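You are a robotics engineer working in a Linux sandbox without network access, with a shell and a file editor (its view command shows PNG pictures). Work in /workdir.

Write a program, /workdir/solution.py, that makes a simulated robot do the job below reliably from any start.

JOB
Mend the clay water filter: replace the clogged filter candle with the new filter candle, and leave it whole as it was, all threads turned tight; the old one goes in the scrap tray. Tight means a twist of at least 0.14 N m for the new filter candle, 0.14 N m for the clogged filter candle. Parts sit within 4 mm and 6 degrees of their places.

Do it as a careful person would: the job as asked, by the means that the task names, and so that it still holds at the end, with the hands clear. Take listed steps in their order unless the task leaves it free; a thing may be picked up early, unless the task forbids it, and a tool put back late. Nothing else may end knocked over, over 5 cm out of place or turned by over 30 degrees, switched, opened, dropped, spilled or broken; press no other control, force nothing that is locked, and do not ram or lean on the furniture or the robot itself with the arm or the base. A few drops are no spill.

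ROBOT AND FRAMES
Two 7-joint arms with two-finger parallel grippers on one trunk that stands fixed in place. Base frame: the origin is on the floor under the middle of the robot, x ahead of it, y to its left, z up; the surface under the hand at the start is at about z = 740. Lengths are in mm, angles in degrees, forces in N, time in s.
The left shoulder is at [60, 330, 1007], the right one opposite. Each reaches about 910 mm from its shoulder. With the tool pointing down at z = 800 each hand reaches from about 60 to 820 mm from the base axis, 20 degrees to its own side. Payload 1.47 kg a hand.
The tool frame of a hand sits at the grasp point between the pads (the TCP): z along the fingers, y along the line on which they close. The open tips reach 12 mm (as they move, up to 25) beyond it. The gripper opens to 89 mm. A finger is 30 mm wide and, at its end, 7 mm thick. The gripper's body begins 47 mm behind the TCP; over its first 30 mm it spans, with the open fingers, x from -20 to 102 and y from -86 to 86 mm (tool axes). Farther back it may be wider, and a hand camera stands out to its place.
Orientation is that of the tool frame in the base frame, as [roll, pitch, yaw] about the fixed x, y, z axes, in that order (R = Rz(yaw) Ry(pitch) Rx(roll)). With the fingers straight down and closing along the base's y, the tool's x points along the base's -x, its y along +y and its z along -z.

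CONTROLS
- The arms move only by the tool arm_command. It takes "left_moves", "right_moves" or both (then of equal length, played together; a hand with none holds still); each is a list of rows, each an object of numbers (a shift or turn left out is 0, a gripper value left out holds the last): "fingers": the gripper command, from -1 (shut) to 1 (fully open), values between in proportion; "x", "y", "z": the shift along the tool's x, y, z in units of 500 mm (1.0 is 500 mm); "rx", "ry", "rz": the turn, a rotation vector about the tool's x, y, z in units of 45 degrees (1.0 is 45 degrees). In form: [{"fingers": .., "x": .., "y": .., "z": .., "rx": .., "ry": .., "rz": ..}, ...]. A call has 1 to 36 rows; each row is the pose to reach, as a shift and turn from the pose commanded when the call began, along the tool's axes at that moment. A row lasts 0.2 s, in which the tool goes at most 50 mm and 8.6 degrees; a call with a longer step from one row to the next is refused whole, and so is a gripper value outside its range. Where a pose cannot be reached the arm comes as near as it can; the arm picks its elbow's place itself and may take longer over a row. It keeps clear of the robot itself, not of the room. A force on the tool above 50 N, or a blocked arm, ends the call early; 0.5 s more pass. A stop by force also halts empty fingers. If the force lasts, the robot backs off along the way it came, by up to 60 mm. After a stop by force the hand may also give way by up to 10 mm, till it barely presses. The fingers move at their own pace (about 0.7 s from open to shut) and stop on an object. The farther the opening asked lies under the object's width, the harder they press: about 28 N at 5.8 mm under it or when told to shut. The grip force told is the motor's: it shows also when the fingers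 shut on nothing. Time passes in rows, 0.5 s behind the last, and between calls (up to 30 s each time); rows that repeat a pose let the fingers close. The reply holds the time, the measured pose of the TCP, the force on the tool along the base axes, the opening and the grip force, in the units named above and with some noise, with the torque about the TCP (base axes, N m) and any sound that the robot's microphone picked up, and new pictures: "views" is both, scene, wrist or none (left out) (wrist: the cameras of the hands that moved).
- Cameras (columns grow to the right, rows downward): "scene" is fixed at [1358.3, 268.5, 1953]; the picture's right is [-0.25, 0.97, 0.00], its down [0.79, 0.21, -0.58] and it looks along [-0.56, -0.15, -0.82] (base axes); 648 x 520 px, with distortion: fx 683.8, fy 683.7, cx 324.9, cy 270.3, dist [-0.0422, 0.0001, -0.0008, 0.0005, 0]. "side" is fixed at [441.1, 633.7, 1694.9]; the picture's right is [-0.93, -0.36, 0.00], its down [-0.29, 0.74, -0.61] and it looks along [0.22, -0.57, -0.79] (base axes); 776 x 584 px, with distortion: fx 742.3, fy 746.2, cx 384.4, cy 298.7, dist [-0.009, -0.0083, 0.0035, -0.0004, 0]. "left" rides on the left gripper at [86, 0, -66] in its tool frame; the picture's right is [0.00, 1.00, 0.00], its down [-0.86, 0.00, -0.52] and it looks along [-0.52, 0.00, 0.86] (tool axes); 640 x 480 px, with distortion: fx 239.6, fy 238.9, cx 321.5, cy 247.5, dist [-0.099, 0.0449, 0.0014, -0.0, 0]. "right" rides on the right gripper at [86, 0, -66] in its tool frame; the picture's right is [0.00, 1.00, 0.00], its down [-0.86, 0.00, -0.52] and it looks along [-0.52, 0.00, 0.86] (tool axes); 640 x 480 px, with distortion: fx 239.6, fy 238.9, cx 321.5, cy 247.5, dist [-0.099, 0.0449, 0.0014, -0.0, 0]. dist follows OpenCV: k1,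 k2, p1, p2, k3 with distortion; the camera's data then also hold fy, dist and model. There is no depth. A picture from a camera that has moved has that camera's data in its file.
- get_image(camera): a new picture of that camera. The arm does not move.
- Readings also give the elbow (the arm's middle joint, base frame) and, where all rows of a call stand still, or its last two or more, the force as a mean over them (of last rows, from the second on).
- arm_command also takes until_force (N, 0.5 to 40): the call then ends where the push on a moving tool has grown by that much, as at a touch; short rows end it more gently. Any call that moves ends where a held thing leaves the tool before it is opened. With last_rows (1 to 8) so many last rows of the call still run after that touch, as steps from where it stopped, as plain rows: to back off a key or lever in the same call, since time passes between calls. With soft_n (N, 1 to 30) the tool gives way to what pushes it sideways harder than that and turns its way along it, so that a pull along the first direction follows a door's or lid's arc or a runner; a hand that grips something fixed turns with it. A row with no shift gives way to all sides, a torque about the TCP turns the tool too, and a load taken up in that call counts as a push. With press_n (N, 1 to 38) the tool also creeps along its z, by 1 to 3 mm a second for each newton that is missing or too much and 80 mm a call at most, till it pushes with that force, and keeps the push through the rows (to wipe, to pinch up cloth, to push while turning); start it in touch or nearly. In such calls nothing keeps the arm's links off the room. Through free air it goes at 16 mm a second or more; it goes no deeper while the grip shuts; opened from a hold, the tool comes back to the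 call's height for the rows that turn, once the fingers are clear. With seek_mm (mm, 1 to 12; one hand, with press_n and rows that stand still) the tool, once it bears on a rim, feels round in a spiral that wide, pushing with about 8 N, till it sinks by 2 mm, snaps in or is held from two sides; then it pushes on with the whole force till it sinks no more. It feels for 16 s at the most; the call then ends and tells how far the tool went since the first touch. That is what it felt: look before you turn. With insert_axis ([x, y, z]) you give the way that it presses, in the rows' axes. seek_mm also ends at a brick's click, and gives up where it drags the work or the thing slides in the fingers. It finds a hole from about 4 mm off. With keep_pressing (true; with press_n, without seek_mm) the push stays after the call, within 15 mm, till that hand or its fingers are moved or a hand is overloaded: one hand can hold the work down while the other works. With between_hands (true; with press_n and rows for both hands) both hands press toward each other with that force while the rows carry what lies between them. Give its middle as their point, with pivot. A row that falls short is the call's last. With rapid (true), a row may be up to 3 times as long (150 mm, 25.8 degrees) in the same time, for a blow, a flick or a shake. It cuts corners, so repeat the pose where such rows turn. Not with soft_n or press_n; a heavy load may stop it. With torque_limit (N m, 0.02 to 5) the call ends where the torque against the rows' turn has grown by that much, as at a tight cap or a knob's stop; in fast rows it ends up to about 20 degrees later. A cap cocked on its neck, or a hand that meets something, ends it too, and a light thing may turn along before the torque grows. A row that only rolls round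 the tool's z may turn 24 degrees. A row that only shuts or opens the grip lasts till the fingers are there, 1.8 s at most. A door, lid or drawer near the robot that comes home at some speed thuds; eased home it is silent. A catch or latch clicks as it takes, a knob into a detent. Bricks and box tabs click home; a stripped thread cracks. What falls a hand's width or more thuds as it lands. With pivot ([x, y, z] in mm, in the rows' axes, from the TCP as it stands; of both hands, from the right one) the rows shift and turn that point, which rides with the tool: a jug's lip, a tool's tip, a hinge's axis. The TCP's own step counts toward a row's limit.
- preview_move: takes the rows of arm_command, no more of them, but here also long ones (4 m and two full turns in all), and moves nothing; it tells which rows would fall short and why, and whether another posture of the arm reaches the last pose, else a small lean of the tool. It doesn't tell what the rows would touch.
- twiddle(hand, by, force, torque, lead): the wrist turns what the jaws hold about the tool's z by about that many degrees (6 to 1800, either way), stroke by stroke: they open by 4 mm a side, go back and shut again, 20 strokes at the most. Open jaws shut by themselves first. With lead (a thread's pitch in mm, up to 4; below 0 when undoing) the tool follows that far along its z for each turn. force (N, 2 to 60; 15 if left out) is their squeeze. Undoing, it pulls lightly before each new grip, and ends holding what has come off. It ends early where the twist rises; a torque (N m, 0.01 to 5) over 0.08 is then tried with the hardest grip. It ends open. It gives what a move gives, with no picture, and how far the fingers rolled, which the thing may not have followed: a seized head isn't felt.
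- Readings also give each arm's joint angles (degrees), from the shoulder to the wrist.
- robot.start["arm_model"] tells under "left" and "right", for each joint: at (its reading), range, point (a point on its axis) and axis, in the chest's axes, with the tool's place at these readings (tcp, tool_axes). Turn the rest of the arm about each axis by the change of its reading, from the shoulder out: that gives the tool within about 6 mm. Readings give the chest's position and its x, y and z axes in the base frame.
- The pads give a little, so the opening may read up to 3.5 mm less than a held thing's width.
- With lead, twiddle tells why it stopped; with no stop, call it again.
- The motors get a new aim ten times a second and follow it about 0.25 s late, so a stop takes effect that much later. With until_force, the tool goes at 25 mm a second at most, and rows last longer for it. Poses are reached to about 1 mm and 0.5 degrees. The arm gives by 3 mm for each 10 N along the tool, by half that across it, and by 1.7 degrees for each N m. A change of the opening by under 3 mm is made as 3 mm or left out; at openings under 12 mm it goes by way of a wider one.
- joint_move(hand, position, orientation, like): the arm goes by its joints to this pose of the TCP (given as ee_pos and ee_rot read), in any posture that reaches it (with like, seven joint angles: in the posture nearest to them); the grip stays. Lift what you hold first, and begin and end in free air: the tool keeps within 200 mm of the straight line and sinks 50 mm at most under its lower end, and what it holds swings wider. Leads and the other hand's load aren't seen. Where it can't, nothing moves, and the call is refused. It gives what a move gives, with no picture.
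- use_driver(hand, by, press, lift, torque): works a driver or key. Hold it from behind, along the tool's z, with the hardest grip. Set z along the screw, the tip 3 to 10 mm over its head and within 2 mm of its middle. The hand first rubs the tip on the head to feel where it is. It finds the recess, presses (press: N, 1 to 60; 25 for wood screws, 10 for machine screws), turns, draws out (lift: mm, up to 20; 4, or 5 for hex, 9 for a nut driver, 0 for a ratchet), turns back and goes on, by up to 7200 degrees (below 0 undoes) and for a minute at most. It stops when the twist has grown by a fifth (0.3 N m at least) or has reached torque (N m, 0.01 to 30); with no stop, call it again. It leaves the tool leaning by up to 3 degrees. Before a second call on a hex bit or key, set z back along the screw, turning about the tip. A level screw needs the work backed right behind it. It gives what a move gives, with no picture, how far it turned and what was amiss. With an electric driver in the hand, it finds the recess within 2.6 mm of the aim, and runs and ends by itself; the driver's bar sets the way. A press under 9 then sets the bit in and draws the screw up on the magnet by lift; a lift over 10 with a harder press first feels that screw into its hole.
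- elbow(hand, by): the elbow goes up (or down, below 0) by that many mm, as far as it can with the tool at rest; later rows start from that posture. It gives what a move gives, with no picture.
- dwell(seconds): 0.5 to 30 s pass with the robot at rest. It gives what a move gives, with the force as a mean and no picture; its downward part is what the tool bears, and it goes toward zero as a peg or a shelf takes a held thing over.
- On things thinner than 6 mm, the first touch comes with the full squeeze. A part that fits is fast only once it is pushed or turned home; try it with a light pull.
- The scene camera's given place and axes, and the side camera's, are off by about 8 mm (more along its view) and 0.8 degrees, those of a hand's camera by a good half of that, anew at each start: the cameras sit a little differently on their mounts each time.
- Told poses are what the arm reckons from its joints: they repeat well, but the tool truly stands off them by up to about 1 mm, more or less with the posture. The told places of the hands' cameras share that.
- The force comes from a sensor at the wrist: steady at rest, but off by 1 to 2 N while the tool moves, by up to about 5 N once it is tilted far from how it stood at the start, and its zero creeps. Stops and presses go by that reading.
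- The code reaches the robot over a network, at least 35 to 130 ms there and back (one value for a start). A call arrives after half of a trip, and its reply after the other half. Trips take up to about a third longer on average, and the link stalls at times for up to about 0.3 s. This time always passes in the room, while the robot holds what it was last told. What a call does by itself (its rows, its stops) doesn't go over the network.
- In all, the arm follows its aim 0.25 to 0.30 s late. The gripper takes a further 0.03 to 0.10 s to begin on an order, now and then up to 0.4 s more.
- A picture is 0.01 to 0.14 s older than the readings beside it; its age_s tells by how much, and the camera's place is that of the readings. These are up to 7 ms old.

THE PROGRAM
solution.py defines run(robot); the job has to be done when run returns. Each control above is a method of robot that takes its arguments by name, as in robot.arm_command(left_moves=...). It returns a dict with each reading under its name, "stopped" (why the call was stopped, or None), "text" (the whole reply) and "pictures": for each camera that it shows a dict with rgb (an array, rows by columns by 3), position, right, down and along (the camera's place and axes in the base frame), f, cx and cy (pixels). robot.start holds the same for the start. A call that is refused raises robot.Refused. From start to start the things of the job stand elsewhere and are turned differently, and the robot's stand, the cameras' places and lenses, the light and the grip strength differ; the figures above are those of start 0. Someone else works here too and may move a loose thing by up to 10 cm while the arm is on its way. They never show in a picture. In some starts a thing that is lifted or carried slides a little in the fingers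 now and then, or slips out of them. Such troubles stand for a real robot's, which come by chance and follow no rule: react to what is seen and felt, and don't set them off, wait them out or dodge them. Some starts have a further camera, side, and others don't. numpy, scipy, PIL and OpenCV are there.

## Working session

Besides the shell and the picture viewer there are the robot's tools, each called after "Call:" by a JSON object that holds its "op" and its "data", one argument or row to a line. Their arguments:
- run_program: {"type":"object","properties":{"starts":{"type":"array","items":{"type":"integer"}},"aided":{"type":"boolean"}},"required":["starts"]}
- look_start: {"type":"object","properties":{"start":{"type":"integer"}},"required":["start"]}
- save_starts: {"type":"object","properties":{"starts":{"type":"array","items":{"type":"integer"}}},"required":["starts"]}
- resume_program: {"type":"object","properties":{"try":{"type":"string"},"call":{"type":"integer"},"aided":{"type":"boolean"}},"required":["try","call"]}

Start 0 reads:
time_s: 0.0
left_ee_pos: [429.7, 171.7, 1063.5]
left_ee_rot: [180.0, 0.0, 180.0]
left_wrist_force: [0.0, 0.0, 0.0]
left_moment: [0.0, 0.0, 0.0]
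left_finger_gap: 88.7
left_gripper_force: 0.1
left_joint angles: [64.0, -18.7, -34.6, 116.4, -10.7, 79.4, -147.2]
left_elbow: [63.0, 391.0, 1297.9]
right_ee_pos: [412.0, -210.8, 1061.1]
right_ee_rot: [-179.9, 0.1, 180.0]
right_wrist_force: [0.0, 0.0, 0.0]
right_moment: [0.0, 0.0, 0.0]
right_finger_gap: 88.7
right_gripper_force: 0.1
right_joint angles: [79.2, -33.6, -45.7, 121.1, -23.6, 84.3, -138.8]
right_elbow: [71.8, -465.7, 1271.0]
chest position: [-0.0, 0.3, 1006.9]
chest axes: [[1.0, 0.0004, 0.0], [-0.0004, 1.0, 0.0], [0.0, 0.0, 1.0]]
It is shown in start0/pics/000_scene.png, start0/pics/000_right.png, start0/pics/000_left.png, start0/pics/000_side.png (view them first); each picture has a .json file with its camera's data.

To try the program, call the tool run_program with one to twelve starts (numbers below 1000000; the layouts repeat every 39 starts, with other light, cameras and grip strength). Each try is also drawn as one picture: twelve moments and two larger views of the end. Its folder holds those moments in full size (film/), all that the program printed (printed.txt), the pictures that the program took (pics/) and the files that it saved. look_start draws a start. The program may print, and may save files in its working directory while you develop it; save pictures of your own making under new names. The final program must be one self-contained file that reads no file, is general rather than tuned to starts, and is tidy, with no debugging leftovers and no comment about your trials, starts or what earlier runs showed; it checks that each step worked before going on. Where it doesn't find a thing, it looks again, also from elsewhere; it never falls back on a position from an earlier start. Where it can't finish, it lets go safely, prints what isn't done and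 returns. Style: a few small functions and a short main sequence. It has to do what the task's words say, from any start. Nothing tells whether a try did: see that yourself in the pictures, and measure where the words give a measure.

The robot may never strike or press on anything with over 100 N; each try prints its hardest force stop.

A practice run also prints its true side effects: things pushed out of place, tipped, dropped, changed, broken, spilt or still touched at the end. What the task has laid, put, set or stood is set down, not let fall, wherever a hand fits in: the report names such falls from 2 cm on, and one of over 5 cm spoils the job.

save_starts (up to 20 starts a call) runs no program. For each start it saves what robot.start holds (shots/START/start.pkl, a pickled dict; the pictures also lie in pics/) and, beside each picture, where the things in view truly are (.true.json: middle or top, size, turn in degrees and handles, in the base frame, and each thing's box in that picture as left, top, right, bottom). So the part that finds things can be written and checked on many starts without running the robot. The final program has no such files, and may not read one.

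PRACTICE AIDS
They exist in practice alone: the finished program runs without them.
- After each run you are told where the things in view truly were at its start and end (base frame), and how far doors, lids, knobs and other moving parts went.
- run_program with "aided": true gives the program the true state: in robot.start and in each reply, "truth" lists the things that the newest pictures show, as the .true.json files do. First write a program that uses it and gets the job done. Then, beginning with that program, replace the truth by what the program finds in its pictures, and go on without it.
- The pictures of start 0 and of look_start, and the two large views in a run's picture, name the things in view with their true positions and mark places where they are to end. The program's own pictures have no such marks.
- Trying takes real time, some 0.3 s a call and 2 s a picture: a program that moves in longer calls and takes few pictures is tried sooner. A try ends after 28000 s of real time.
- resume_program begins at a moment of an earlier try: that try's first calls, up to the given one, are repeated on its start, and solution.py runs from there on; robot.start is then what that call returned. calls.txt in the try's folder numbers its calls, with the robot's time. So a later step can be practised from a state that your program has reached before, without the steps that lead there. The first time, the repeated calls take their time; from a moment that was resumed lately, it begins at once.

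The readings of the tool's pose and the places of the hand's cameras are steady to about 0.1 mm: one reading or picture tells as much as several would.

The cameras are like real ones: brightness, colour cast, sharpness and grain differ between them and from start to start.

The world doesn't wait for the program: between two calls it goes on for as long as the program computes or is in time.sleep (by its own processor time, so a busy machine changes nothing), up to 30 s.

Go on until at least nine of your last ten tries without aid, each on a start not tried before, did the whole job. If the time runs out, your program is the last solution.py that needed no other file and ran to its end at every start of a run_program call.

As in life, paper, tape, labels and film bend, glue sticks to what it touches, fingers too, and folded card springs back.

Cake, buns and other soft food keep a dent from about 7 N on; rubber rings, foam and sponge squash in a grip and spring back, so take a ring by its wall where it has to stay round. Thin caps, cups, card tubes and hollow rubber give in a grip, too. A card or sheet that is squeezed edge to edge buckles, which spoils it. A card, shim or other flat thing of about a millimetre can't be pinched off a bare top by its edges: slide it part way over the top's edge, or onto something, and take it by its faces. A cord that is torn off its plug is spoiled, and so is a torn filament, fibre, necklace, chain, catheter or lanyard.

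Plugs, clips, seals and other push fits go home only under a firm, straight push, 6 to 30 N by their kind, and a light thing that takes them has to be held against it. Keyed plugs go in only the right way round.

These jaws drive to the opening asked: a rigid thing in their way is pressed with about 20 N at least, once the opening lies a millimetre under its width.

```bash
cd /workdir; ls -laR . | head -50; cat start0/pics/*.json; nproc; python3 -c "import cv2, scipy, numpy; print(cv2.__version__, scipy.__version__, numpy.__version__)"; pip list 2>/dev/null
```

```text
.:
total 16
drwxr-xr-x  4 agent agent 4096 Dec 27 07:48 .
drwxr-xr-x 22 root  root  4096 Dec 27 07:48 ..
drwxr-xr-x  2 agent agent 4096 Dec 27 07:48 pics
drwxr-xr-x  3 agent agent 4096 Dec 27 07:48 start0

./pics:
total 8
drwxr-xr-x 2 agent agent 4096 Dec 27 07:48 .
drwxr-xr-x 4 agent agent 4096 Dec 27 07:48 ..

./start0:
total 12
drwxr-xr-x 3 agent agent 4096 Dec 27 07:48 .
drwxr-xr-x 4 agent agent 4096 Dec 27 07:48 ..
drwxr-xr-x 2 agent agent 4096 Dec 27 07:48 pics

./start0/pics:
total 1920
drwxr-xr-x 2 agent agent   4096 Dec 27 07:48 .
drwxr-xr-x 3 agent agent   4096 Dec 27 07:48 ..
-rw-r--r-- 1 agent agent    268 Jan  1  1970 000_left.json
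-rw-r--r-- 1 agent agent 414384 Jan  1  1970 000_left.png
-rw-r--r-- 1 agent agent    271 Jan  1  1970 000_right.json
-rw-r--r-- 1 agent agent 422088 Jan  1  1970 000_right.png
-rw-r--r-- 1 agent agent    276 Jan  1  1970 000_scene.json
-rw-r--r-- 1 agent agent 456636 Jan  1  1970 000_scene.png
-rw-r--r-- 1 agent agent    273 Jan  1  1970 000_side.json
-rw-r--r-- 1 agent agent 637119 Jan  1  1970 000_side.png
{"position": [344.8, 171.9, 1130.3], "right": [-0.0006, 1.0, 0.0004], "down": [0.8552, 0.0003, 0.5182], "along": [0.5182, 0.0006, -0.8552], "f": 239.6, "cx": 321.5, "cy": 247.5, "fy": 238.9, "dist": [-0.099, 0.0449, 0.0014, -0.0, 0], "model": "radial", "age_s": 0.045}{"position": [325.6, -211.2, 1126.5], "right": [-0.0005, 1.0, -0.0012], "down": [0.8549, 0.0011, 0.5188], "along": [0.5188, -0.0008, -0.8549], "f": 239.6, "cx": 321.5, "cy": 247.5, "fy": 238.9, "dist": [-0.099, 0.0449, 0.0014, -0.0, 0], "model": "radial", "age_s": 0.026}{"position": [1358.3, 268.5, 1953.0], "right": [-0.2536, 0.9673, 0.0], "down": [0.7901, 0.2072, -0.5769], "along": [-0.5581, -0.1463, -0.8168], "f": 683.8, "cx": 324.9, "cy": 270.3, "fy": 683.7, "dist": [-0.0422, 0.0001, -0.0008, 0.0005, 0], "model": "radial", "age_s": 0.077}{"position": [441.1, 633.7, 1694.9], "right": [-0.9329, -0.36, 0.0], "down": [-0.286, 0.7411, -0.6074], "along": [0.2187, -0.5667, -0.7944], "f": 742.3, "cx": 384.4, "cy": 298.7, "fy": 746.2, "dist": [-0.009, -0.0083, 0.0035, -0.0004, 0], "model": "radial", "age_s": 0.084}2
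4.12.0 1.16.1 2.3.5
```

View /workdir/start0/pics/000_scene.png

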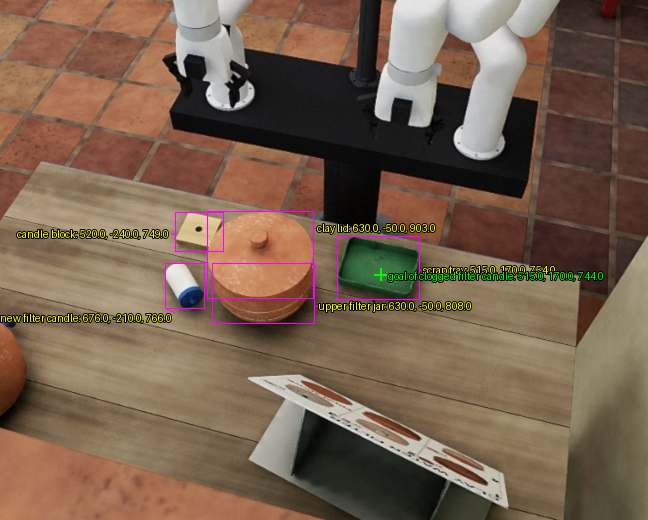

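View /workdir/start0/pics/000_side.png

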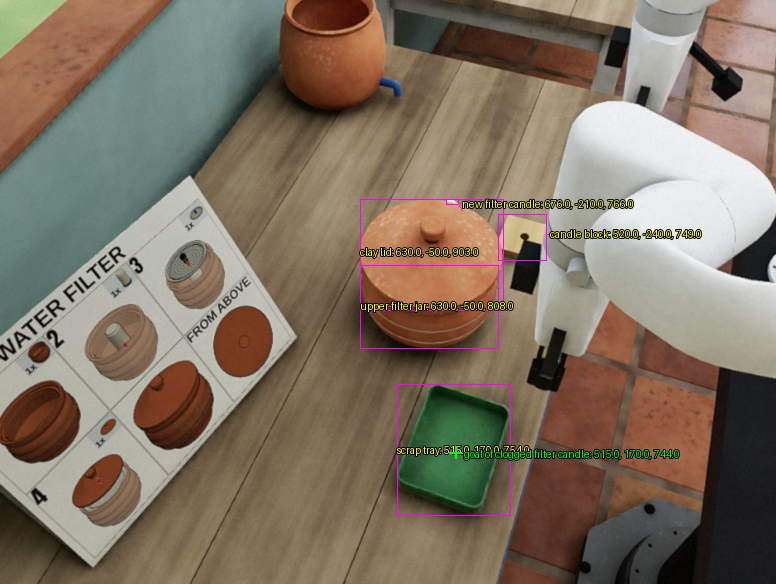

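View /workdir/start0/pics/000_left.png

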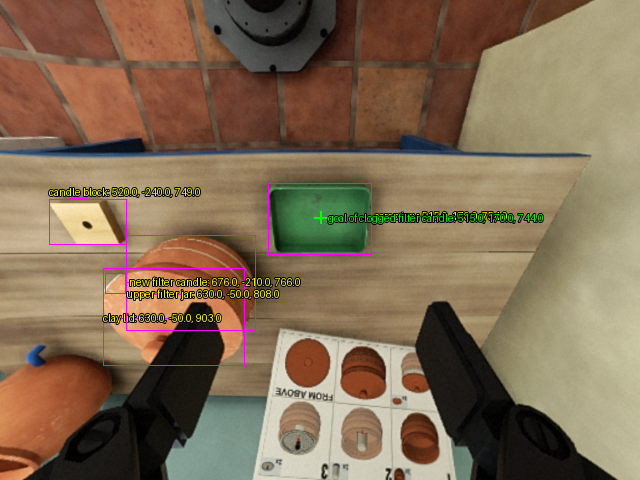

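View /workdir/start0/pics/000_right.png

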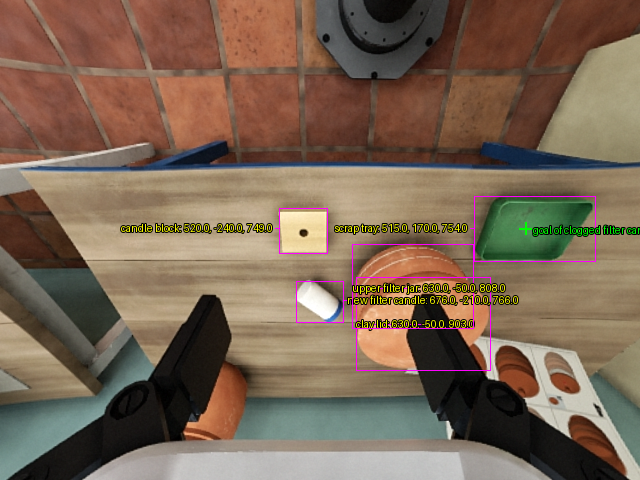

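Call:
{"op": "save_starts", "data": {
  "starts": [0,1,2,3,4,5,6,7,8,9,10,11,12,13,14,15,16,17,18,19]
}}

```text
shots/0: start.pkl, pics/000_scene.true.json, pics/000_right.true.json, pics/000_left.true.json, pics/000_side.true.json
shots/1: start.pkl, pics/000_scene.true.json, pics/000_right.true.json, pics/000_left.true.json, pics/000_side.true.json
shots/2: start.pkl, pics/000_scene.true.json, pics/000_right.true.json, pics/000_left.true.json, pics/000_side.true.json
shots/3: start.pkl, pics/000_scene.true.json, pics/000_right.true.json, pics/000_left.true.json, pics/000_side.true.json
shots/4: start.pkl, pics/000_scene.true.json, pics/000_right.true.json, pics/000_left.true.json, pics/000_side.true.json
shots/5: start.pkl, pics/000_scene.true.json, pics/000_right.true.json, pics/000_left.true.json, pics/000_side.true.json
shots/6: start.pkl, pics/000_scene.true.json, pics/000_right.true.json, pics/000_left.true.json, pics/000_side.true.json
shots/7: start.pkl, pics/000_scene.true.json, pics/000_right.true.json, pics/000_left.true.json, pics/000_side.true.json
shots/8: start.pkl, pics/000_scene.true.json, pics/000_right.true.json, pics/000_left.true.json, pics/000_side.true.json
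shots/9: start.pkl, pics/000_scene.true.json, pics/000_right.true.json, pics/000_left.true.json, pics/000_side.true.json
shots/10: start.pkl, pics/000_scene.true.json, pics/000_right.true.json, pics/000_left.true.json, pics/000_side.true.json
shots/11: start.pkl, pics/000_scene.true.json, pics/000_right.true.json, pics/000_left.true.json, pics/000_side.true.json
shots/12: start.pkl, pics/000_scene.true.json, pics/000_right.true.json, pics/000_left.true.json, pics/000_side.true.json
shots/13: start.pkl, pics/000_scene.true.json, pics/000_right.true.json, pics/000_left.true.json, pics/000_side.true.json
shots/14: start.pkl, pics/000_scene.true.json, pics/000_right.true.json, pics/000_left.true.json, pics/000_side.true.json
shots/15: start.pkl, pics/000_scene.true.json, pics/000_right.true.json, pics/000_left.true.json, pics/000_side.true.json
shots/16: start.pkl, pics/000_scene.true.json, pics/000_right.true.json, pics/000_left.true.json, pics/000_side.true.json
shots/17: start.pkl, pics/000_scene.true.json, pics/000_right.true.json, pics/000_left.true.json, pics/000_side.true.json
shots/18: start.pkl, pics/000_scene.true.json, pics/000_right.true.json, pics/000_left.true.json, pics/000_side.true.json
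shots/19: start.pkl, pics/000_scene.true.json, pics/000_right.true.json, pics/000_left.true.json, pics/000_side.true.json
```

Call:
{"op": "save_starts", "data": {
  "starts": [20,21,22,23,24,25,26,27,28,29,30,31,32,33,34,35,36,37,38,39]
}}

```text
shots/20: start.pkl, pics/000_scene.true.json, pics/000_right.true.json, pics/000_left.true.json, pics/000_side.true.json
shots/21: start.pkl, pics/000_scene.true.json, pics/000_right.true.json, pics/000_left.true.json, pics/000_side.true.json
shots/22: start.pkl, pics/000_scene.true.json, pics/000_right.true.json, pics/000_left.true.json, pics/000_side.true.json
shots/23: start.pkl, pics/000_scene.true.json, pics/000_right.true.json, pics/000_left.true.json, pics/000_side.true.json
shots/24: start.pkl, pics/000_scene.true.json, pics/000_right.true.json, pics/000_left.true.json, pics/000_side.true.json
shots/25: start.pkl, pics/000_scene.true.json, pics/000_right.true.json, pics/000_left.true.json, pics/000_side.true.json
shots/26: start.pkl, pics/000_scene.true.json, pics/000_right.true.json, pics/000_left.true.json, pics/000_side.true.json
shots/27: start.pkl, pics/000_scene.true.json, pics/000_right.true.json, pics/000_left.true.json, pics/000_side.true.json
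shots/28: start.pkl, pics/000_scene.true.json, pics/000_right.true.json, pics/000_left.true.json, pics/000_side.true.json
shots/29: start.pkl, pics/000_scene.true.json, pics/000_right.true.json, pics/000_left.true.json, pics/000_side.true.json
shots/30: start.pkl, pics/000_scene.true.json, pics/000_right.true.json, pics/000_left.true.json, pics/000_side.true.json
shots/31: start.pkl, pics/000_scene.true.json, pics/000_right.true.json, pics/000_left.true.json, pics/000_side.true.json
shots/32: start.pkl, pics/000_scene.true.json, pics/000_right.true.json, pics/000_left.true.json, pics/000_side.true.json
shots/33: start.pkl, pics/000_scene.true.json, pics/000_right.true.json, pics/000_left.true.json, pics/000_side.true.json
shots/34: start.pkl, pics/000_scene.true.json, pics/000_right.true.json, pics/000_left.true.json, pics/000_side.true.json
shots/35: start.pkl, pics/000_scene.true.json, pics/000_right.true.json, pics/000_left.true.json, pics/000_side.true.json
shots/36: start.pkl, pics/000_scene.true.json, pics/000_right.true.json, pics/000_left.true.json, pics/000_side.true.json
shots/37: start.pkl, pics/000_scene.true.json, pics/000_right.true.json, pics/000_left.true.json, pics/000_side.true.json
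shots/38: start.pkl, pics/000_scene.true.json, pics/000_right.true.json, pics/000_left.true.json, pics/000_side.true.json
shots/39: start.pkl, pics/000_scene.true.json, pics/000_right.true.json, pics/000_left.true.json, pics/000_side.true.json
```

```bash
cd /workdir; ls shots/0 shots/0/pics; cat shots/0/pics/000_scene.true.json; echo; cat shots/0/pics/000_right.true.json; python3 -c "
import pickle
d=pickle.load(open('shots/0/start.pkl','rb'))
for k,v in d.items():
    if k=='pictures':
        for c,p in v.items(): print(c,{a:(b.shape if a=='rgb' else b) for a,b in p.items()})
    else: print(k,':',v)
"
```

```text
shots/0:
pics
start.pkl

shots/0/pics:
000_left.json
000_left.png
000_left.true.json
000_right.json
000_right.png
000_right.true.json
000_scene.json
000_scene.png
000_scene.true.json
000_side.json
000_side.png
000_side.true.json
{"time_s": 0.0, "things": [{"name": "clay lid", "centre": [630.0, -50.0, 903.0], "size": [206.0, 206.0, 70.0], "yaw": -90.0, "tilt": 0, "foot_top_z": [868.0, 938.0], "box": [207, 211, 313, 298]}, {"name": "new filter candle", "centre": [676.0, -210.0, 766.0], "size": [54.0, 54.0, 98.0], "yaw": -133.0, "tilt": 91, "foot_top_z": [738.0, 794.0], "box": [165, 263, 204, 308]}, {"name": "scrap", "top": [515.0, 170.0, 744.0], "size": [154.0, 114.0], "yaw": -90.0}, {"name": "scrap tray", "centre": [515.0, 170.0, 754.0], "size": [160.0, 120.0, 28.0], "yaw": -90.0, "tilt": 0, "foot_top_z": [740.0, 768.0], "box": [337, 236, 419, 299]}, {"name": "candle block", "centre": [520.0, -240.0, 749.0], "size": [80.0, 80.0, 18.0], "yaw": -90.0, "tilt": 0, "foot_top_z": [740.0, 758.0], "box": [175, 212, 223, 251]}, {"name": "upper filter jar", "centre": [630.0, -50.0, 808.0], "size": [208.0, 208.0, 136.0], "yaw": -90.0, "tilt": 0, "foot_top_z": [740.0,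 876.0], "box": [212, 263, 314, 323]}]}
{"time_s": 0.0, "things": [{"name": "clay lid", "centre": [630.0, -50.0, 903.0], "size": [206.0, 206.0, 70.0], "yaw": -90.0, "tilt": 0, "foot_top_z": [868.0, 938.0], "box": [356, 277, 490, 370]}, {"name": "new filter candle", "centre": [676.0, -210.0, 766.0], "size": [54.0, 54.0, 98.0], "yaw": -133.0, "tilt": 91, "foot_top_z": [738.0, 794.0], "box": [296, 281, 343, 322]}, {"name": "scrap", "top": [515.0, 170.0, 744.0], "size": [154.0, 114.0], "yaw": -90.0}, {"name": "scrap tray", "centre": [515.0, 170.0, 754.0], "size": [160.0, 120.0, 28.0], "yaw": -90.0, "tilt": 0, "foot_top_z": [740.0, 768.0], "box": [474, 196, 595, 261]}, {"name": "candle block", "centre": [520.0, -240.0, 749.0], "size": [80.0, 80.0, 18.0], "yaw": -90.0, "tilt": 0, "foot_top_z": [740.0, 758.0], "box": [279, 208, 327, 253]}, {"name": "upper filter jar", "centre": [630.0, -50.0, 808.0], "size": [208.0, 208.0, 136.0], "yaw": -90.0, "tilt": 0, "foot_top_z": [740.0, 876.0], "box": [352, 244, 473, 328]}]}stopped : None
text : time_s: 0.0
left_ee_pos: [429.7, 171.7, 1063.5]
left_ee_rot: [180.0, 0.0, 180.0]
left_wrist_force: [0.0, 0.0, 0.0]
left_moment: [0.0, 0.0, 0.0]
left_finger_gap: 88.7
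left_gripper_force: 0.1
left_joint angles: [64.0, -18.7, -34.6, 116.4, -10.7, 79.4, -147.2]
left_elbow: [63.0, 391.0, 1297.9]
right_ee_pos: [412.0, -210.8, 1061.1]
right_ee_rot: [-179.9, 0.1, 180.0]
right_wrist_force: [0.0, 0.0, 0.0]
right_moment: [0.0, 0.0, 0.0]
right_finger_gap: 88.7
right_gripper_force: 0.1
right_joint angles: [79.2, -33.6, -45.7, 121.1, -23.6, 84.3, -138.8]
right_elbow: [71.8, -465.7, 1271.0]
chest position: [-0.0, 0.3, 1006.9]
chest axes: [[1.0, 0.0004, 0.0], [-0.0004, 1.0, 0.0], [0.0, 0.0, 1.0]]
time_s : 0.0
left_ee_pos : [429.7, 171.7, 1063.5]
left_ee_rot : [180.0, 0.0, 180.0]
left_wrist_force : [0.0, 0.0, 0.0]
left_moment : [0.0, 0.0, 0.0]
left_finger_gap : 88.7
left_gripper_force : 0.1
left_joint angles : [64.0, -18.7, -34.6, 116.4, -10.7, 79.4, -147.2]
left_elbow : [63.0, 391.0, 1297.9]
right_ee_pos : [412.0, -210.8, 1061.1]
right_ee_rot : [-179.9, 0.1, 180.0]
right_wrist_force : [0.0, 0.0, 0.0]
right_moment : [0.0, 0.0, 0.0]
right_finger_gap : 88.7
right_gripper_force : 0.1
right_joint angles : [79.2, -33.6, -45.7, 121.1, -23.6, 84.3, -138.8]
right_elbow : [71.8, -465.7, 1271.0]
chest position : [-0.0, 0.3, 1006.9]
chest axes : [[1.0, 0.0004, 0.0], [-0.0004, 1.0, 0.0], [0.0, 0.0, 1.0]]
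scene {'position': array([1358.3,  268.5, 1953. ]), 'right': array([-0.2536,  0.9673,  0.    ]), 'down': array([ 0.7901,  0.2072, -0.5769]), 'along': array([-0.5581, -0.1463, -0.8168]), 'f': 683.8, 'cx': 324.9, 'cy': 270.3, 'fy': 683.7, 'dist': array([-0.0422,  0.0001, -0.0008,  0.0005,  0.    ]), 'model': 'radial', 'age_s': 0.077, 'rgb': (520, 648, 3)}
right {'position': array([ 325.6, -211.2, 1126.5]), 'right': array([-5.0e-04,  1.0e+00, -1.2e-03]), 'down': array([0.8549, 0.0011, 0.5188]), 'along': array([ 5.188e-01, -8.000e-04, -8.549e-01]), 'f': 239.6, 'cx': 321.5, 'cy': 247.5, 'fy': 238.9, 'dist': array([-0.099 ,  0.0449,  0.0014, -0.    ,  0.    ]), 'model': 'radial', 'age_s': 0.026, 'rgb': (480, 640, 3)}
left {'position': array([ 344.8,  171.9, 1130.3]), 'right': array([-6.e-04,  1.e+00,  4.e-04]), 'down': array([8.552e-01, 3.000e-04, 5.182e-01]), 'along': array([ 5.182e-01,  6.000e-04, -8.552e-01]), 'f': 239.6, 'cx': 321.5, 'cy': 247.5, 'fy': 238.9, 'dist': array([-0.099 ,  0.0449,  0.0014, -0.    ,  0.    ]), 'model': 'radial', 'age_s': 0.045, 'rgb': (480, 640, 3)}
side {'position': array([ 441.1,  633.7, 1694.9]), 'right': array([-0.9329, -0.36  ,  0.    ]), 'down': array([-0.286 ,  0.7411, -0.6074]), 'along': array([ 0.2187, -0.5667, -0.7944]), 'f': 742.3, 'cx': 384.4, 'cy': 298.7, 'fy': 746.2, 'dist': array([-0.009 , -0.0083,  0.0035, -0.0004,  0.    ]), 'model': 'radial', 'age_s': 0.084, 'rgb': (584, 776, 3)}
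arm_model : {'left': {'at': [63.99, -18.73, -34.59, 116.36, -10.72, 79.4, -147.15], 'range': [[-175.0, 175.0], [-116.0, 118.0], [-175.0, 175.0], [-3.0, 181.0], [-175.0, 175.0], [-95.0, 178.0], [-175.0, 175.0]], 'point': [[60.0, 330.0, 0.0], [60.0, 330.0, 0.0], [18.7, 414.6, 277.5], [63.5, 390.8, 291.4], [365.9, 212.8, 303.3], [365.9, 212.8, 303.3], [429.9, 171.6, 206.4]], 'axis': [[0.0, 0.0, -1.0], [0.8987, 0.4385, 0.0], [0.1408, -0.2886, -0.947], [0.5041, 0.8442, -0.1823], [-0.826, 0.5329, 0.1836], [0.5422, 0.8403, 0.0005], [-0.0006, -0.0002, 1.0]], 'slides': [False, False, False, False, False, False, False], 'tcp': [429.9, 171.7, 56.6], 'tool_axes': [[-1.0, -0.0003, -0.0006], [-0.0003, 1.0, 0.0002], [0.0006, 0.0002, -1.0]]}, 'right': {'at': [79.22, -33.64, -45.74, 121.14, -23.62, 84.27, -138.81], 'range': [[-175.0, 175.0], [-116.0, 118.0], [-175.0, 175.0], [-3.0, 181.0], [-175.0, 175.0], [-95.0, 178.0], [-175.0, 175.0]], 'point': [[60.0, -330.0, 0.0], [60.0, -330.0, 0.0], [29.6, -489.5, 243.9], [72.3, -466.5, 264.2], [354.4, -260.6, 300.8], [354.4, -260.6, 300.8], [411.7, -210.7, 203.8]], 'axis': [[0.0, 0.0, 1.0], [-0.9824, 0.187, 0.0], [-0.1036, -0.5442, 0.8325], [-0.5742, 0.7162, 0.3967], [0.7487, 0.6554, -0.0997], [-0.6588, 0.7523, -0.0021], [0.0015, -0.0015, -1.0]], 'slides': [False, False, False, False, False, False, False], 'tcp': [411.9, -210.9, 54.0], 'tool_axes': [[-1.0, -0.0004, -0.0015], [-0.0004, 1.0, -0.0015], [0.0015, -0.0015, -1.0]]}}
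```

```bash
cd /workdir; mkdir -p dev; cat > dev/list.py <<'E'
import json,glob,pickle
for s in range(40):
    th={}
    for f in glob.glob(f'shots/{s}/pics/*.true.json'):
        for t in json.load(open(f))['things']: th[t['name']]=t
    d=pickle.load(open(f'shots/{s}/start.pkl','rb'))
    print(s, list(d['pictures']), d['left_ee_pos'], d['right_ee_pos'],d['chest position'])
    for n,t in sorted(th.items()):
        print('    ',n,t.get('centre',t.get('top')),t['size'],t['yaw'],t.get('tilt'),t.get('foot_top_z'))
E
python3 dev/list.py | head -170
```

```text
0 ['scene', 'right', 'left', 'side'] [429.7, 171.7, 1063.5] [412.0, -210.8, 1061.1] [-0.0, 0.3, 1006.9]
     candle block [520.0, -240.0, 749.0] [80.0, 80.0, 18.0] -90.0 0 [740.0, 758.0]
     clay lid [630.0, -50.0, 903.0] [206.0, 206.0, 70.0] -90.0 0 [868.0, 938.0]
     new filter candle [676.0, -210.0, 766.0] [54.0, 54.0, 98.0] -133.0 91 [738.0, 794.0]
     scrap [515.0, 170.0, 744.0] [154.0, 114.0] -90.0 None None
     scrap tray [515.0, 170.0, 754.0] [160.0, 120.0, 28.0] -90.0 0 [740.0, 768.0]
     upper filter jar [630.0, -50.0, 808.0] [208.0, 208.0, 136.0] -90.0 0 [740.0, 876.0]
1 ['scene', 'right', 'left', 'side'] [348.5, 179.0, 1116.2] [355.4, -164.1, 1134.1] [-0.1, -0.1, 1007.1]
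     candle block [470.0, -190.0, 749.0] [80.0, 80.0, 18.0] -90.0 0 [740.0, 758.0]
     clay lid [580.0, 0.0, 903.0] [206.0, 206.0, 70.0] -90.0 0 [868.0, 938.0]
     new filter candle [510.0, -263.0, 766.0] [54.0, 54.0, 98.0] 27.0 91 [738.0, 794.0]
     scrap [465.0, 220.0, 744.0] [154.0, 114.0] -90.0 None None
     scrap tray [465.0, 220.0, 754.0] [160.0, 120.0, 28.0] -90.0 0 [740.0, 768.0]
     upper filter jar [580.0, 0.0, 808.0] [208.0, 208.0, 136.0] -90.0 0 [740.0, 876.0]
2 ['scene', 'right', 'left', 'side'] [372.3, 121.9, 1159.9] [331.7, -208.1, 1139.8] [0.1, 0.0, 1007.0]
     candle block [520.0, -240.0, 749.0] [80.0, 80.0, 18.0] -90.0 0 [740.0, 758.0]
     clay lid [630.0, -50.0, 903.0] [206.0, 206.0, 70.0] -90.0 0 [868.0, 938.0]
     new filter candle [571.0, -335.0, 766.0] [54.0, 54.0, 98.0] 55.0 91 [734.0, 798.0]
     scrap [515.0, 170.0, 744.0] [154.0, 114.0] -90.0 None None
     scrap tray [515.0, 170.0, 754.0] [160.0, 120.0, 28.0] -90.0 0 [740.0, 768.0]
3 ['scene', 'right', 'left', 'side'] [376.6, 107.8, 1117.8] [357.9, -158.5, 1129.7] [-0.0, -0.1, 1006.8]
     candle block [520.0, -240.0, 749.0] [80.0, 80.0, 18.0] -90.0 0 [740.0, 758.0]
     clay lid [630.0, -50.0, 903.0] [206.0, 206.0, 70.0] -90.0 0 [868.0, 938.0]
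     new filter candle [447.0, -116.0, 766.0] [54.0, 54.0, 98.0] 40.0 91 [738.0, 794.0]
     scrap [515.0, 170.0, 744.0] [154.0, 114.0] -90.0 None None
     scrap tray [515.0, 170.0, 754.0] [160.0, 120.0, 28.0] -90.0 0 [740.0, 768.0]
     upper filter jar [630.0, -50.0, 808.0] [208.0, 208.0, 136.0] -90.0 0 [740.0, 876.0]
4 ['scene', 'right', 'left', 'side'] [359.1, 156.4, 1102.0] [411.8, -212.1, 1084.4] [0.0, 0.1, 1007.1]
     candle block [530.0, -212.0, 749.0] [80.0, 80.0, 18.0] -116.0 0 [740.0, 758.0]
     clay lid [630.0, 0.0, 903.0] [206.0, 206.0, 70.0] -90.0 0 [868.0, 938.0]
     new filter candle [508.0, -319.0, 766.0] [54.0, 54.0, 98.0] -111.0 91 [738.0, 795.0]
     scrap [515.0, 220.0, 744.0] [154.0, 114.0] -90.0 None None
     scrap tray [515.0, 220.0, 754.0] [160.0, 120.0, 28.0] -90.0 0 [740.0, 768.0]
     upper filter jar [630.0, 0.0, 808.0] [208.0, 208.0, 136.0] -90.0 0 [740.0, 876.0]
5 ['scene', 'right', 'left', 'side'] [360.9, 152.4, 1087.5] [362.1, -149.5, 1095.6] [-0.1, -0.1, 1006.9]
     candle block [470.0, -190.0, 749.0] [80.0, 80.0, 18.0] -90.0 0 [740.0, 758.0]
     clay lid [580.0, 0.0, 903.0] [206.0, 206.0, 70.0] -90.0 0 [868.0, 938.0]
     new filter candle [440.0, -304.0, 766.0] [54.0, 54.0, 98.0] -107.0 91 [730.0, 802.0]
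     scrap [465.0, 220.0, 744.0] [154.0, 114.0] -90.0 None None
     scrap tray [465.0, 220.0, 754.0] [160.0, 120.0, 28.0] -90.0 0 [740.0, 768.0]
     upper filter jar [580.0, 0.0, 808.0] [208.0, 208.0, 136.0] -90.0 0 [740.0, 876.0]
6 ['scene', 'right', 'left', 'side'] [352.5, 170.3, 1116.6] [367.7, -135.3, 1160.2] [-0.1, 0.0, 1007.0]
     candle block [520.0, -190.0, 749.0] [80.0, 80.0, 18.0] -90.0 0 [740.0, 758.0]
     clay lid [630.0, 0.0, 903.0] [206.0, 206.0, 70.0] -90.0 0 [868.0, 938.0]
     new filter candle [639.0, -251.0, 766.0] [54.0, 54.0, 98.0] 115.0 91 [738.0, 794.0]
     scrap [515.0, 220.0, 744.0] [154.0, 114.0] -90.0 None None
     scrap tray [515.0, 220.0, 754.0] [160.0, 120.0, 28.0] -90.0 0 [740.0, 768.0]
7 ['scene', 'right', 'left', 'side'] [410.4, 214.8, 1096.3] [379.2, -97.4, 1146.6] [-0.0, 0.1, 1007.0]
     candle block [470.0, -140.0, 749.0] [80.0, 80.0, 18.0] -90.0 0 [740.0, 758.0]
     clay lid [580.0, 50.0, 903.0] [206.0, 206.0, 70.0] -90.0 0 [868.0, 938.0]
     new filter candle [461.0, -258.0, 766.0] [54.0, 54.0, 98.0] 79.0 91 [738.0, 794.0]
     scrap [465.0, 270.0, 744.0] [154.0, 114.0] -90.0 None None
     scrap tray [465.0, 270.0, 754.0] [160.0, 120.0, 28.0] -90.0 0 [740.0, 768.0]
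     upper filter jar [580.0, 50.0, 808.0] [208.0, 208.0, 136.0] -90.0 0 [740.0, 876.0]
8 ['scene', 'right', 'left', 'side'] [379.4, 97.2, 1099.8] [413.8, -208.3, 1069.7] [0.2, 0.0, 1007.0]
     candle block [470.0, -240.0, 749.0] [80.0, 80.0, 18.0] -90.0 0 [740.0, 758.0]
     clay lid [580.0, -50.0, 903.0] [206.0, 206.0, 70.0] -90.0 0 [868.0, 938.0]
     new filter candle [588.0, -227.0, 766.0] [54.0, 54.0, 98.0] -30.0 91 [738.0, 794.0]
     scrap [465.0, 170.0, 744.0] [154.0, 114.0] -90.0 None None
     scrap tray [465.0, 170.0, 754.0] [160.0, 120.0, 28.0] -90.0 0 [740.0, 768.0]
     upper filter jar [580.0, -50.0, 808.0] [208.0, 208.0, 136.0] -90.0 0 [740.0, 876.0]
9 ['scene', 'right', 'left', 'side'] [340.0, 194.7, 1116.6] [358.5, -157.3, 1148.0] [0.0, -0.1, 1006.9]
     clay lid [580.0, 50.0, 903.0] [206.0, 206.0, 70.0] -90.0 0 [868.0, 938.0]
     new filter candle [501.0, -271.0, 766.0] [54.0, 54.0, 98.0] -53.0 91 [734.0, 798.0]
     scrap [465.0, 270.0, 744.0] [154.0, 114.0] -90.0 None None
     scrap tray [465.0, 270.0, 754.0] [160.0, 120.0, 28.0] -90.0 0 [740.0, 768.0]
     upper filter jar [580.0, 50.0, 808.0] [208.0, 208.0, 136.0] -90.0 0 [740.0, 876.0]
10 ['scene', 'right', 'left', 'side'] [360.2, 153.7, 1114.4] [422.1, -189.5, 1078.3] [-0.1, 0.1, 1007.0]
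     candle block [605.0, -222.0, 749.0] [80.0, 80.0, 18.0] -84.0 0 [740.0, 758.0]
     clay lid [580.0, 0.0, 903.0] [206.0, 206.0, 70.0] -90.0 0 [868.0, 938.0]
     new filter candle [499.0, -241.0, 766.0] [54.0, 54.0, 98.0] -93.0 91 [734.0, 798.0]
     scrap [465.0, 220.0, 744.0] [154.0, 114.0] -90.0 None None
     scrap tray [465.0, 220.0, 754.0] [160.0, 120.0, 28.0] -90.0 0 [740.0, 768.0]
     upper filter jar [580.0, 0.0, 808.0] [208.0, 208.0, 136.0] -90.0 0 [740.0, 876.0]
11 ['scene', 'right', 'left', 'side'] [389.4, 250.2, 1077.9] [372.3, -121.8, 1088.3] [-0.1, 0.0, 1006.9]
     candle block [437.0, -129.0, 749.0] [80.0, 80.0, 18.0] -116.0 0 [740.0, 758.0]
     clay lid [580.0, 50.0, 903.0] [206.0, 206.0, 70.0] -90.0 0 [868.0, 938.0]
     new filter candle [529.0, -241.0, 766.0] [54.0, 54.0, 98.0] -49.0 91 [734.0, 798.0]
     scrap [465.0, 270.0, 744.0] [154.0, 114.0] -90.0 None None
     scrap tray [465.0, 270.0, 754.0] [160.0, 120.0, 28.0] -90.0 0 [740.0, 768.0]
     upper filter jar [580.0, 50.0, 808.0] [208.0, 208.0, 136.0] -90.0 0 [740.0, 876.0]
12 ['scene', 'right', 'left', 'side'] [363.5, 145.5, 1096.5] [415.3, -204.9, 1070.3] [-0.2, -0.1, 1007.0]
     candle block [470.0, -190.0, 749.0] [80.0, 80.0, 18.0] -90.0 0 [740.0, 758.0]
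     clay lid [580.0, 0.0, 903.0] [206.0, 206.0, 70.0] -90.0 0 [868.0, 938.0]
     new filter candle [553.0, -271.0, 766.0] [54.0, 54.0, 98.0] 6.0 91 [738.0, 794.0]
     scrap [465.0, 220.0, 744.0] [154.0, 114.0] -90.0 None None
     scrap tray [465.0, 220.0, 754.0] [160.0, 120.0, 28.0] -90.0 0 [740.0, 768.0]
     upper filter jar [580.0, 0.0, 808.0] [208.0, 208.0, 136.0] -90.0 0 [740.0, 876.0]
13 ['scene', 'right', 'left', 'side'] [349.6, 176.9, 1140.2] [353.5, -168.9, 1114.3] [0.0, 0.1, 1007.0]
     candle block [548.0, -212.0, 749.0] [80.0, 80.0, 18.0] -88.0 0 [740.0, 758.0]
     clay lid [580.0, 0.0, 903.0] [206.0, 206.0, 70.0] -90.0 0 [868.0, 938.0]
     new filter candle [511.0, -282.0, 766.0] [54.0, 54.0, 98.0] -86.0 91 [734.0, 798.0]
     scrap [465.0, 220.0, 744.0] [154.0, 114.0] -90.0 None None
     scrap tray [465.0, 220.0, 754.0] [160.0, 120.0, 28.0] -90.0 0 [740.0, 768.0]
     upper filter jar [580.0, 0.0, 808.0] [208.0, 208.0, 136.0] -90.0 0 [740.0, 876.0]
14 ['scene', 'right', 'left', 'side'] [351.3, 172.8, 1158.0] [379.4, -99.7, 1109.1] [-0.2, 0.0, 1007.0]
     candle block [520.0, -140.0, 749.0] [80.0, 80.0, 18.0] -90.0 0 [740.0, 758.0]
     clay lid [630.0, 50.0, 903.0] [206.0, 206.0, 70.0] -90.0 0 [868.0, 938.0]
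     new filter candle [507.0, -239.0, 766.0] [54.0, 54.0, 98.0] 176.0 91 [738.0, 794.0]
     scrap [515.0, 270.0, 744.0] [154.0, 114.0] -90.0 None None
     upper filter jar [630.0, 50.0, 808.0] [208.0, 208.0, 136.0] -90.0 0 [740.0, 876.0]
15 ['scene', 'right', 'left', 'side'] [405.1, 223.3, 1079.7] [366.0, -140.0, 1086.4] [-0.0, 0.0, 1007.1]
     candle block [470.0, -190.0, 749.0] [80.0, 80.0, 18.0] -90.0 0 [740.0, 758.0]
     clay lid [580.0, 0.0, 903.0] [206.0, 206.0, 70.0] -90.0 0 [868.0, 938.0]
     new filter candle [397.0, -129.0, 766.0] [54.0, 54.0, 98.0] 45.0 91 [738.0, 794.0]
     scrap [465.0, 220.0, 744.0] [154.0, 114.0] -90.0 None None
     scrap tray [465.0, 220.0, 754.0] [160.0, 120.0, 28.0] -90.0 0 [740.0, 768.0]
     upper filter jar [580.0, 0.0, 808.0] [208.0, 208.0, 136.0] -90.0 0 [740.0, 876.0]
16 ['scene', 'right', 'left', 'side'] [347.5, 180.1, 1144.2] [348.3, -179.5, 1150.3] [-0.1, 0.2, 1006.9]
     candle block [470.0, -190.0, 749.0] [80.0, 80.0, 18.0] -90.0 0 [740.0, 758.0]
     clay lid [580.0, 0.0, 903.0] [206.0, 206.0, 70.0] -90.0 0 [868.0, 938.0]
     new filter candle [554.0, -247.0, 766.0] [54.0, 54.0, 98.0] 17.0 91 [738.0, 794.0]
     scrap [465.0, 220.0, 744.0] [154.0, 114.0] -90.0 None None
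     scrap tray [465.0, 220.0, 754.0] [160.0, 120.0, 28.0] -90.0 0 [740.0, 768.0]
17 ['scene', 'right', 'left', 'side'] [349.5, 176.5, 1116.9] [366.4, -138.3, 1123.2] [-0.1, -0.2, 1006.8]
     candle block [470.0, -190.0, 749.0] [80.0, 80.0, 18.0] -90.0 0 [740.0, 758.0]
     clay lid [580.0, 0.0, 903.0] [206.0, 206.0, 70.0] -90.0 0 [868.0, 938.0]
     new filter candle [522.0, -291.0, 766.0] [54.0, 54.0, 98.0] -158.0 91 [738.0, 794.0]
     scrap [465.0, 220.0, 744.0] [154.0, 114.0] -90.0 None None
     scrap tray [465.0, 220.0, 754.0] [160.0, 120.0, 28.0] -90.0 0 [740.0, 768.0]
     upper filter jar [580.0, 0.0, 808.0] [208.0, 208.0, 136.0] -90.0 0 [740.0, 876.0]
18 ['scene', 'right', 'left', 'side'] [386.3, 63.1, 1141.2] [349.1, -178.7, 1149.3] [-0.1, 0.1, 1007.1]
     candle block [470.0, -290.0, 749.0] [80.0, 80.0, 18.0] -90.0 0 [740.0, 758.0]
     clay lid [580.0, -100.0, 903.0] [206.0, 206.0, 70.0] -90.0 0 [868.0, 938.0]
     new filter candle [587.0, -319.0, 766.0] [54.0, 54.0, 98.0] 91.0 91 [727.0, 805.0]
     scrap [465.0, 120.0, 744.0] [154.0, 114.0] -90.0 None None
     scrap tray [465.0, 120.0, 754.0] [160.0, 120.0, 28.0] -90.0 0 [740.0, 768.0]
     upper filter jar [580.0, -100.0, 808.0] [208.0, 208.0, 136.0] -90.0 0 [740.0, 876.0]
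19 ['scene', 'right', 'left', 'side'] [406.5, 222.0, 1059.7] [364.9, -143.2, 1148.5] [0.0, -0.0, 1007.0]
     candle block [470.0, -139.0, 749.0] [80.0, 80.0, 18.0] -91.0 0 [740.0, 758.0]
     clay lid [580.0, 50.0, 903.0] [206.0, 206.0, 70.0] -90.0 0 [868.0, 938.0]
     new filter candle [460.0, -232.0, 766.0] [54.0, 54.0, 98.0] -3.0 91 [734.0, 798.0]
     scrap [465.0, 270.0, 744.0] [154.0, 114.0] -90.0 None None
     scrap tray [465.0, 270.0, 754.0] [160.0, 120.0, 28.0] -90.0 0 [740.0, 768.0]
     upper filter jar [580.0, 50.0, 808.0] [208.0, 208.0, 136.0] -90.0 0 [740.0, 876.0]
20 ['scene', 'right', 'left', 'side'] [457.4, 178.9, 1074.7] [344.7, -185.5, 1160.7] [0.0, -0.1, 1007.0]
     clay lid [680.0, -50.0, 903.0] [206.0, 206.0, 70.0] -90.0 0 [868.0, 938.0]
     new filter candle [678.0, -228.0, 766.0] [54.0, 54.0, 98.0] 172.0 91 [727.0, 805.0]
     scrap [565.0, 170.0, 744.0] [154.0, 114.0] -90.0 None None
     scrap tray [565.0, 170.0, 754.0] [160.0, 120.0, 28.0] -90.0 0 [740.0, 768.0]
     upper filter jar [680.0, -50.0, 808.0] [208.0, 208.0, 136.0] -90.0 0 [740.0, 876.0]
21 ['scene', 'right', 'left', 'side'] [509.8, 82.0, 1118.1] [405.4, -223.1, 1092.0] [-0.0, -0.0, 1006.9]
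     candle block [520.0, -290.0, 749.0] [80.0, 80.0, 18.0] -90.0 0 [740.0, 758.0]
     clay lid [630.0, -100.0, 903.0] [206.0, 206.0, 70.0] -90.0 0 [868.0, 938.0]
     new filter candle [633.0, -269.0, 766.0] [54.0, 54.0, 98.0] 172.0 91 [728.0, 805.0]
     scrap [515.0, 120.0, 744.0] [154.0, 114.0] -90.0 None None
     scrap tray [515.0, 120.0, 754.0] [160.0, 120.0, 28.0] -90.0 0 [740.0, 768.0]
     upper filter jar [630.0, -100.0, 808.0] [208.0, 208.0, 136.0] -90.0 0 [740.0, 876.0]
22 ['scene', 'right', 'left', 'side'] [356.2, 162.8, 1112.5] [424.1, -185.5, 1052.0] [0.1, 0.0, 1006.9]
     candle block [602.0, -216.0, 749.0] [80.0, 80.0, 18.0] -80.0 0 [740.0, 758.0]
     clay lid [680.0, -50.0, 903.0] [206.0, 206.0, 70.0] -90.0 0 [868.0, 938.0]
     new filter candle [719.0, -279.0, 766.0] [54.0, 54.0, 98.0] -79.0 91 [727.0, 805.0]
     scrap [565.0, 170.0, 744.0] [154.0, 114.0] -90.0 None None
     scrap tray [565.0, 170.0, 754.0] [160.0, 120.0, 28.0] -90.0 0 [740.0, 768.0]
     upper filter jar [680.0, -50.0, 808.0] [208.0, 208.0, 136.0] -90.0 0 [740.0, 876.0]
23 ['scene', 'right', 'left', 'side'] [362.2, 149.3, 1152.1] [367.6, -135.2, 1093.9] [-0.0, -0.2, 1007.0]
     candle block [470.0, -190.0, 749.0] [80.0, 80.0, 18.0] -90.0 0 [740.0, 758.0]
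     clay lid [580.0, 0.0, 903.0] [206.0, 206.0, 70.0] -90.0 0 [868.0, 938.0]
     new filter candle [598.0, -214.0, 766.0] [54.0, 54.0, 98.0] 164.0 91 [738.0, 794.0]
     scrap [465.0, 220.0, 744.0] [154.0, 114.0] -90.0 None None
     scrap tray [465.0, 220.0, 754.0] [160.0, 120.0, 28.0] -90.0 0 [740.0, 768.0]
     upper filter jar [580.0, 0.0, 808.0] [208.0, 208.0, 136.0] -90.0 0 [740.0, 876.0]
24 ['scene', 'right', 'left', 'side'] [411.8, 212.1, 1084.1] [361.5, -150.6, 1126.1] [-0.1, -0.0, 1007.0]
     candle block [470.0, -190.0, 749.0] [80.0, 80.0, 18.0] -90.0 0 [740.0, 758.0]
     clay lid [580.0, 0.0, 903.0] [206.0, 206.0, 70.0] -90.0 0 [868.0, 938.0]
     new filter candle [569.0, -164.0, 766.0] [54.0, 54.0, 98.0] -177.0 91 [738.0, 794.0]
     scrap [465.0, 220.0, 744.0] [154.0, 114.0] -90.0 None None
     scrap tray [465.0, 220.0, 754.0] [160.0, 120.0, 28.0] -90.0 0 [740.0, 768.0]
     upper filter jar [580.0, 0.0, 808.0] [208.0, 208.0, 136.0] -90.0 0 [740.0, 876.0]
25 ['scene', 'right', 'left', 'side'] [426.0, 182.1, 1068.9] [340.4, -193.4, 1152.0] [-0.0, 0.1, 1006.7]
```

```bash
cd /workdir; cat > dev/mont.py <<'E'
import sys,cv2,numpy as np
out=sys.argv[1]; cols=int(sys.argv[2]); w=int(sys.argv[3]); fs=sys.argv[4:]
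ims=[]
for f in fs:
    im=cv2.imread(f)
    if im is None: continue
    im=cv2.resize(im,(w,int(w*0.78)),interpolation=cv2.INTER_AREA)
    cv2.putText(im,'/'.join(f.split('/')[-3:]).replace('/pics',''),(3,14),0,0.45,(0,255,255),1)
    ims.append(im)
while len(ims)%cols: ims.append(np.zeros_like(ims[0]))
cv2.imwrite(out,np.vstack([np.hstack(ims[i:i+cols]) for i in range(0,len(ims),cols)]))
E
python3 dev/mont.py dev/m1.png 5 390 $(for i in $(seq 0 19); do echo shots/$i/pics/000_scene.png; done); python3 dev/mont.py dev/m2.png 5 390 $(for i in $(seq 20 39); do echo shots/$i/pics/000_scene.png; done)
```

```text
(no output)
```

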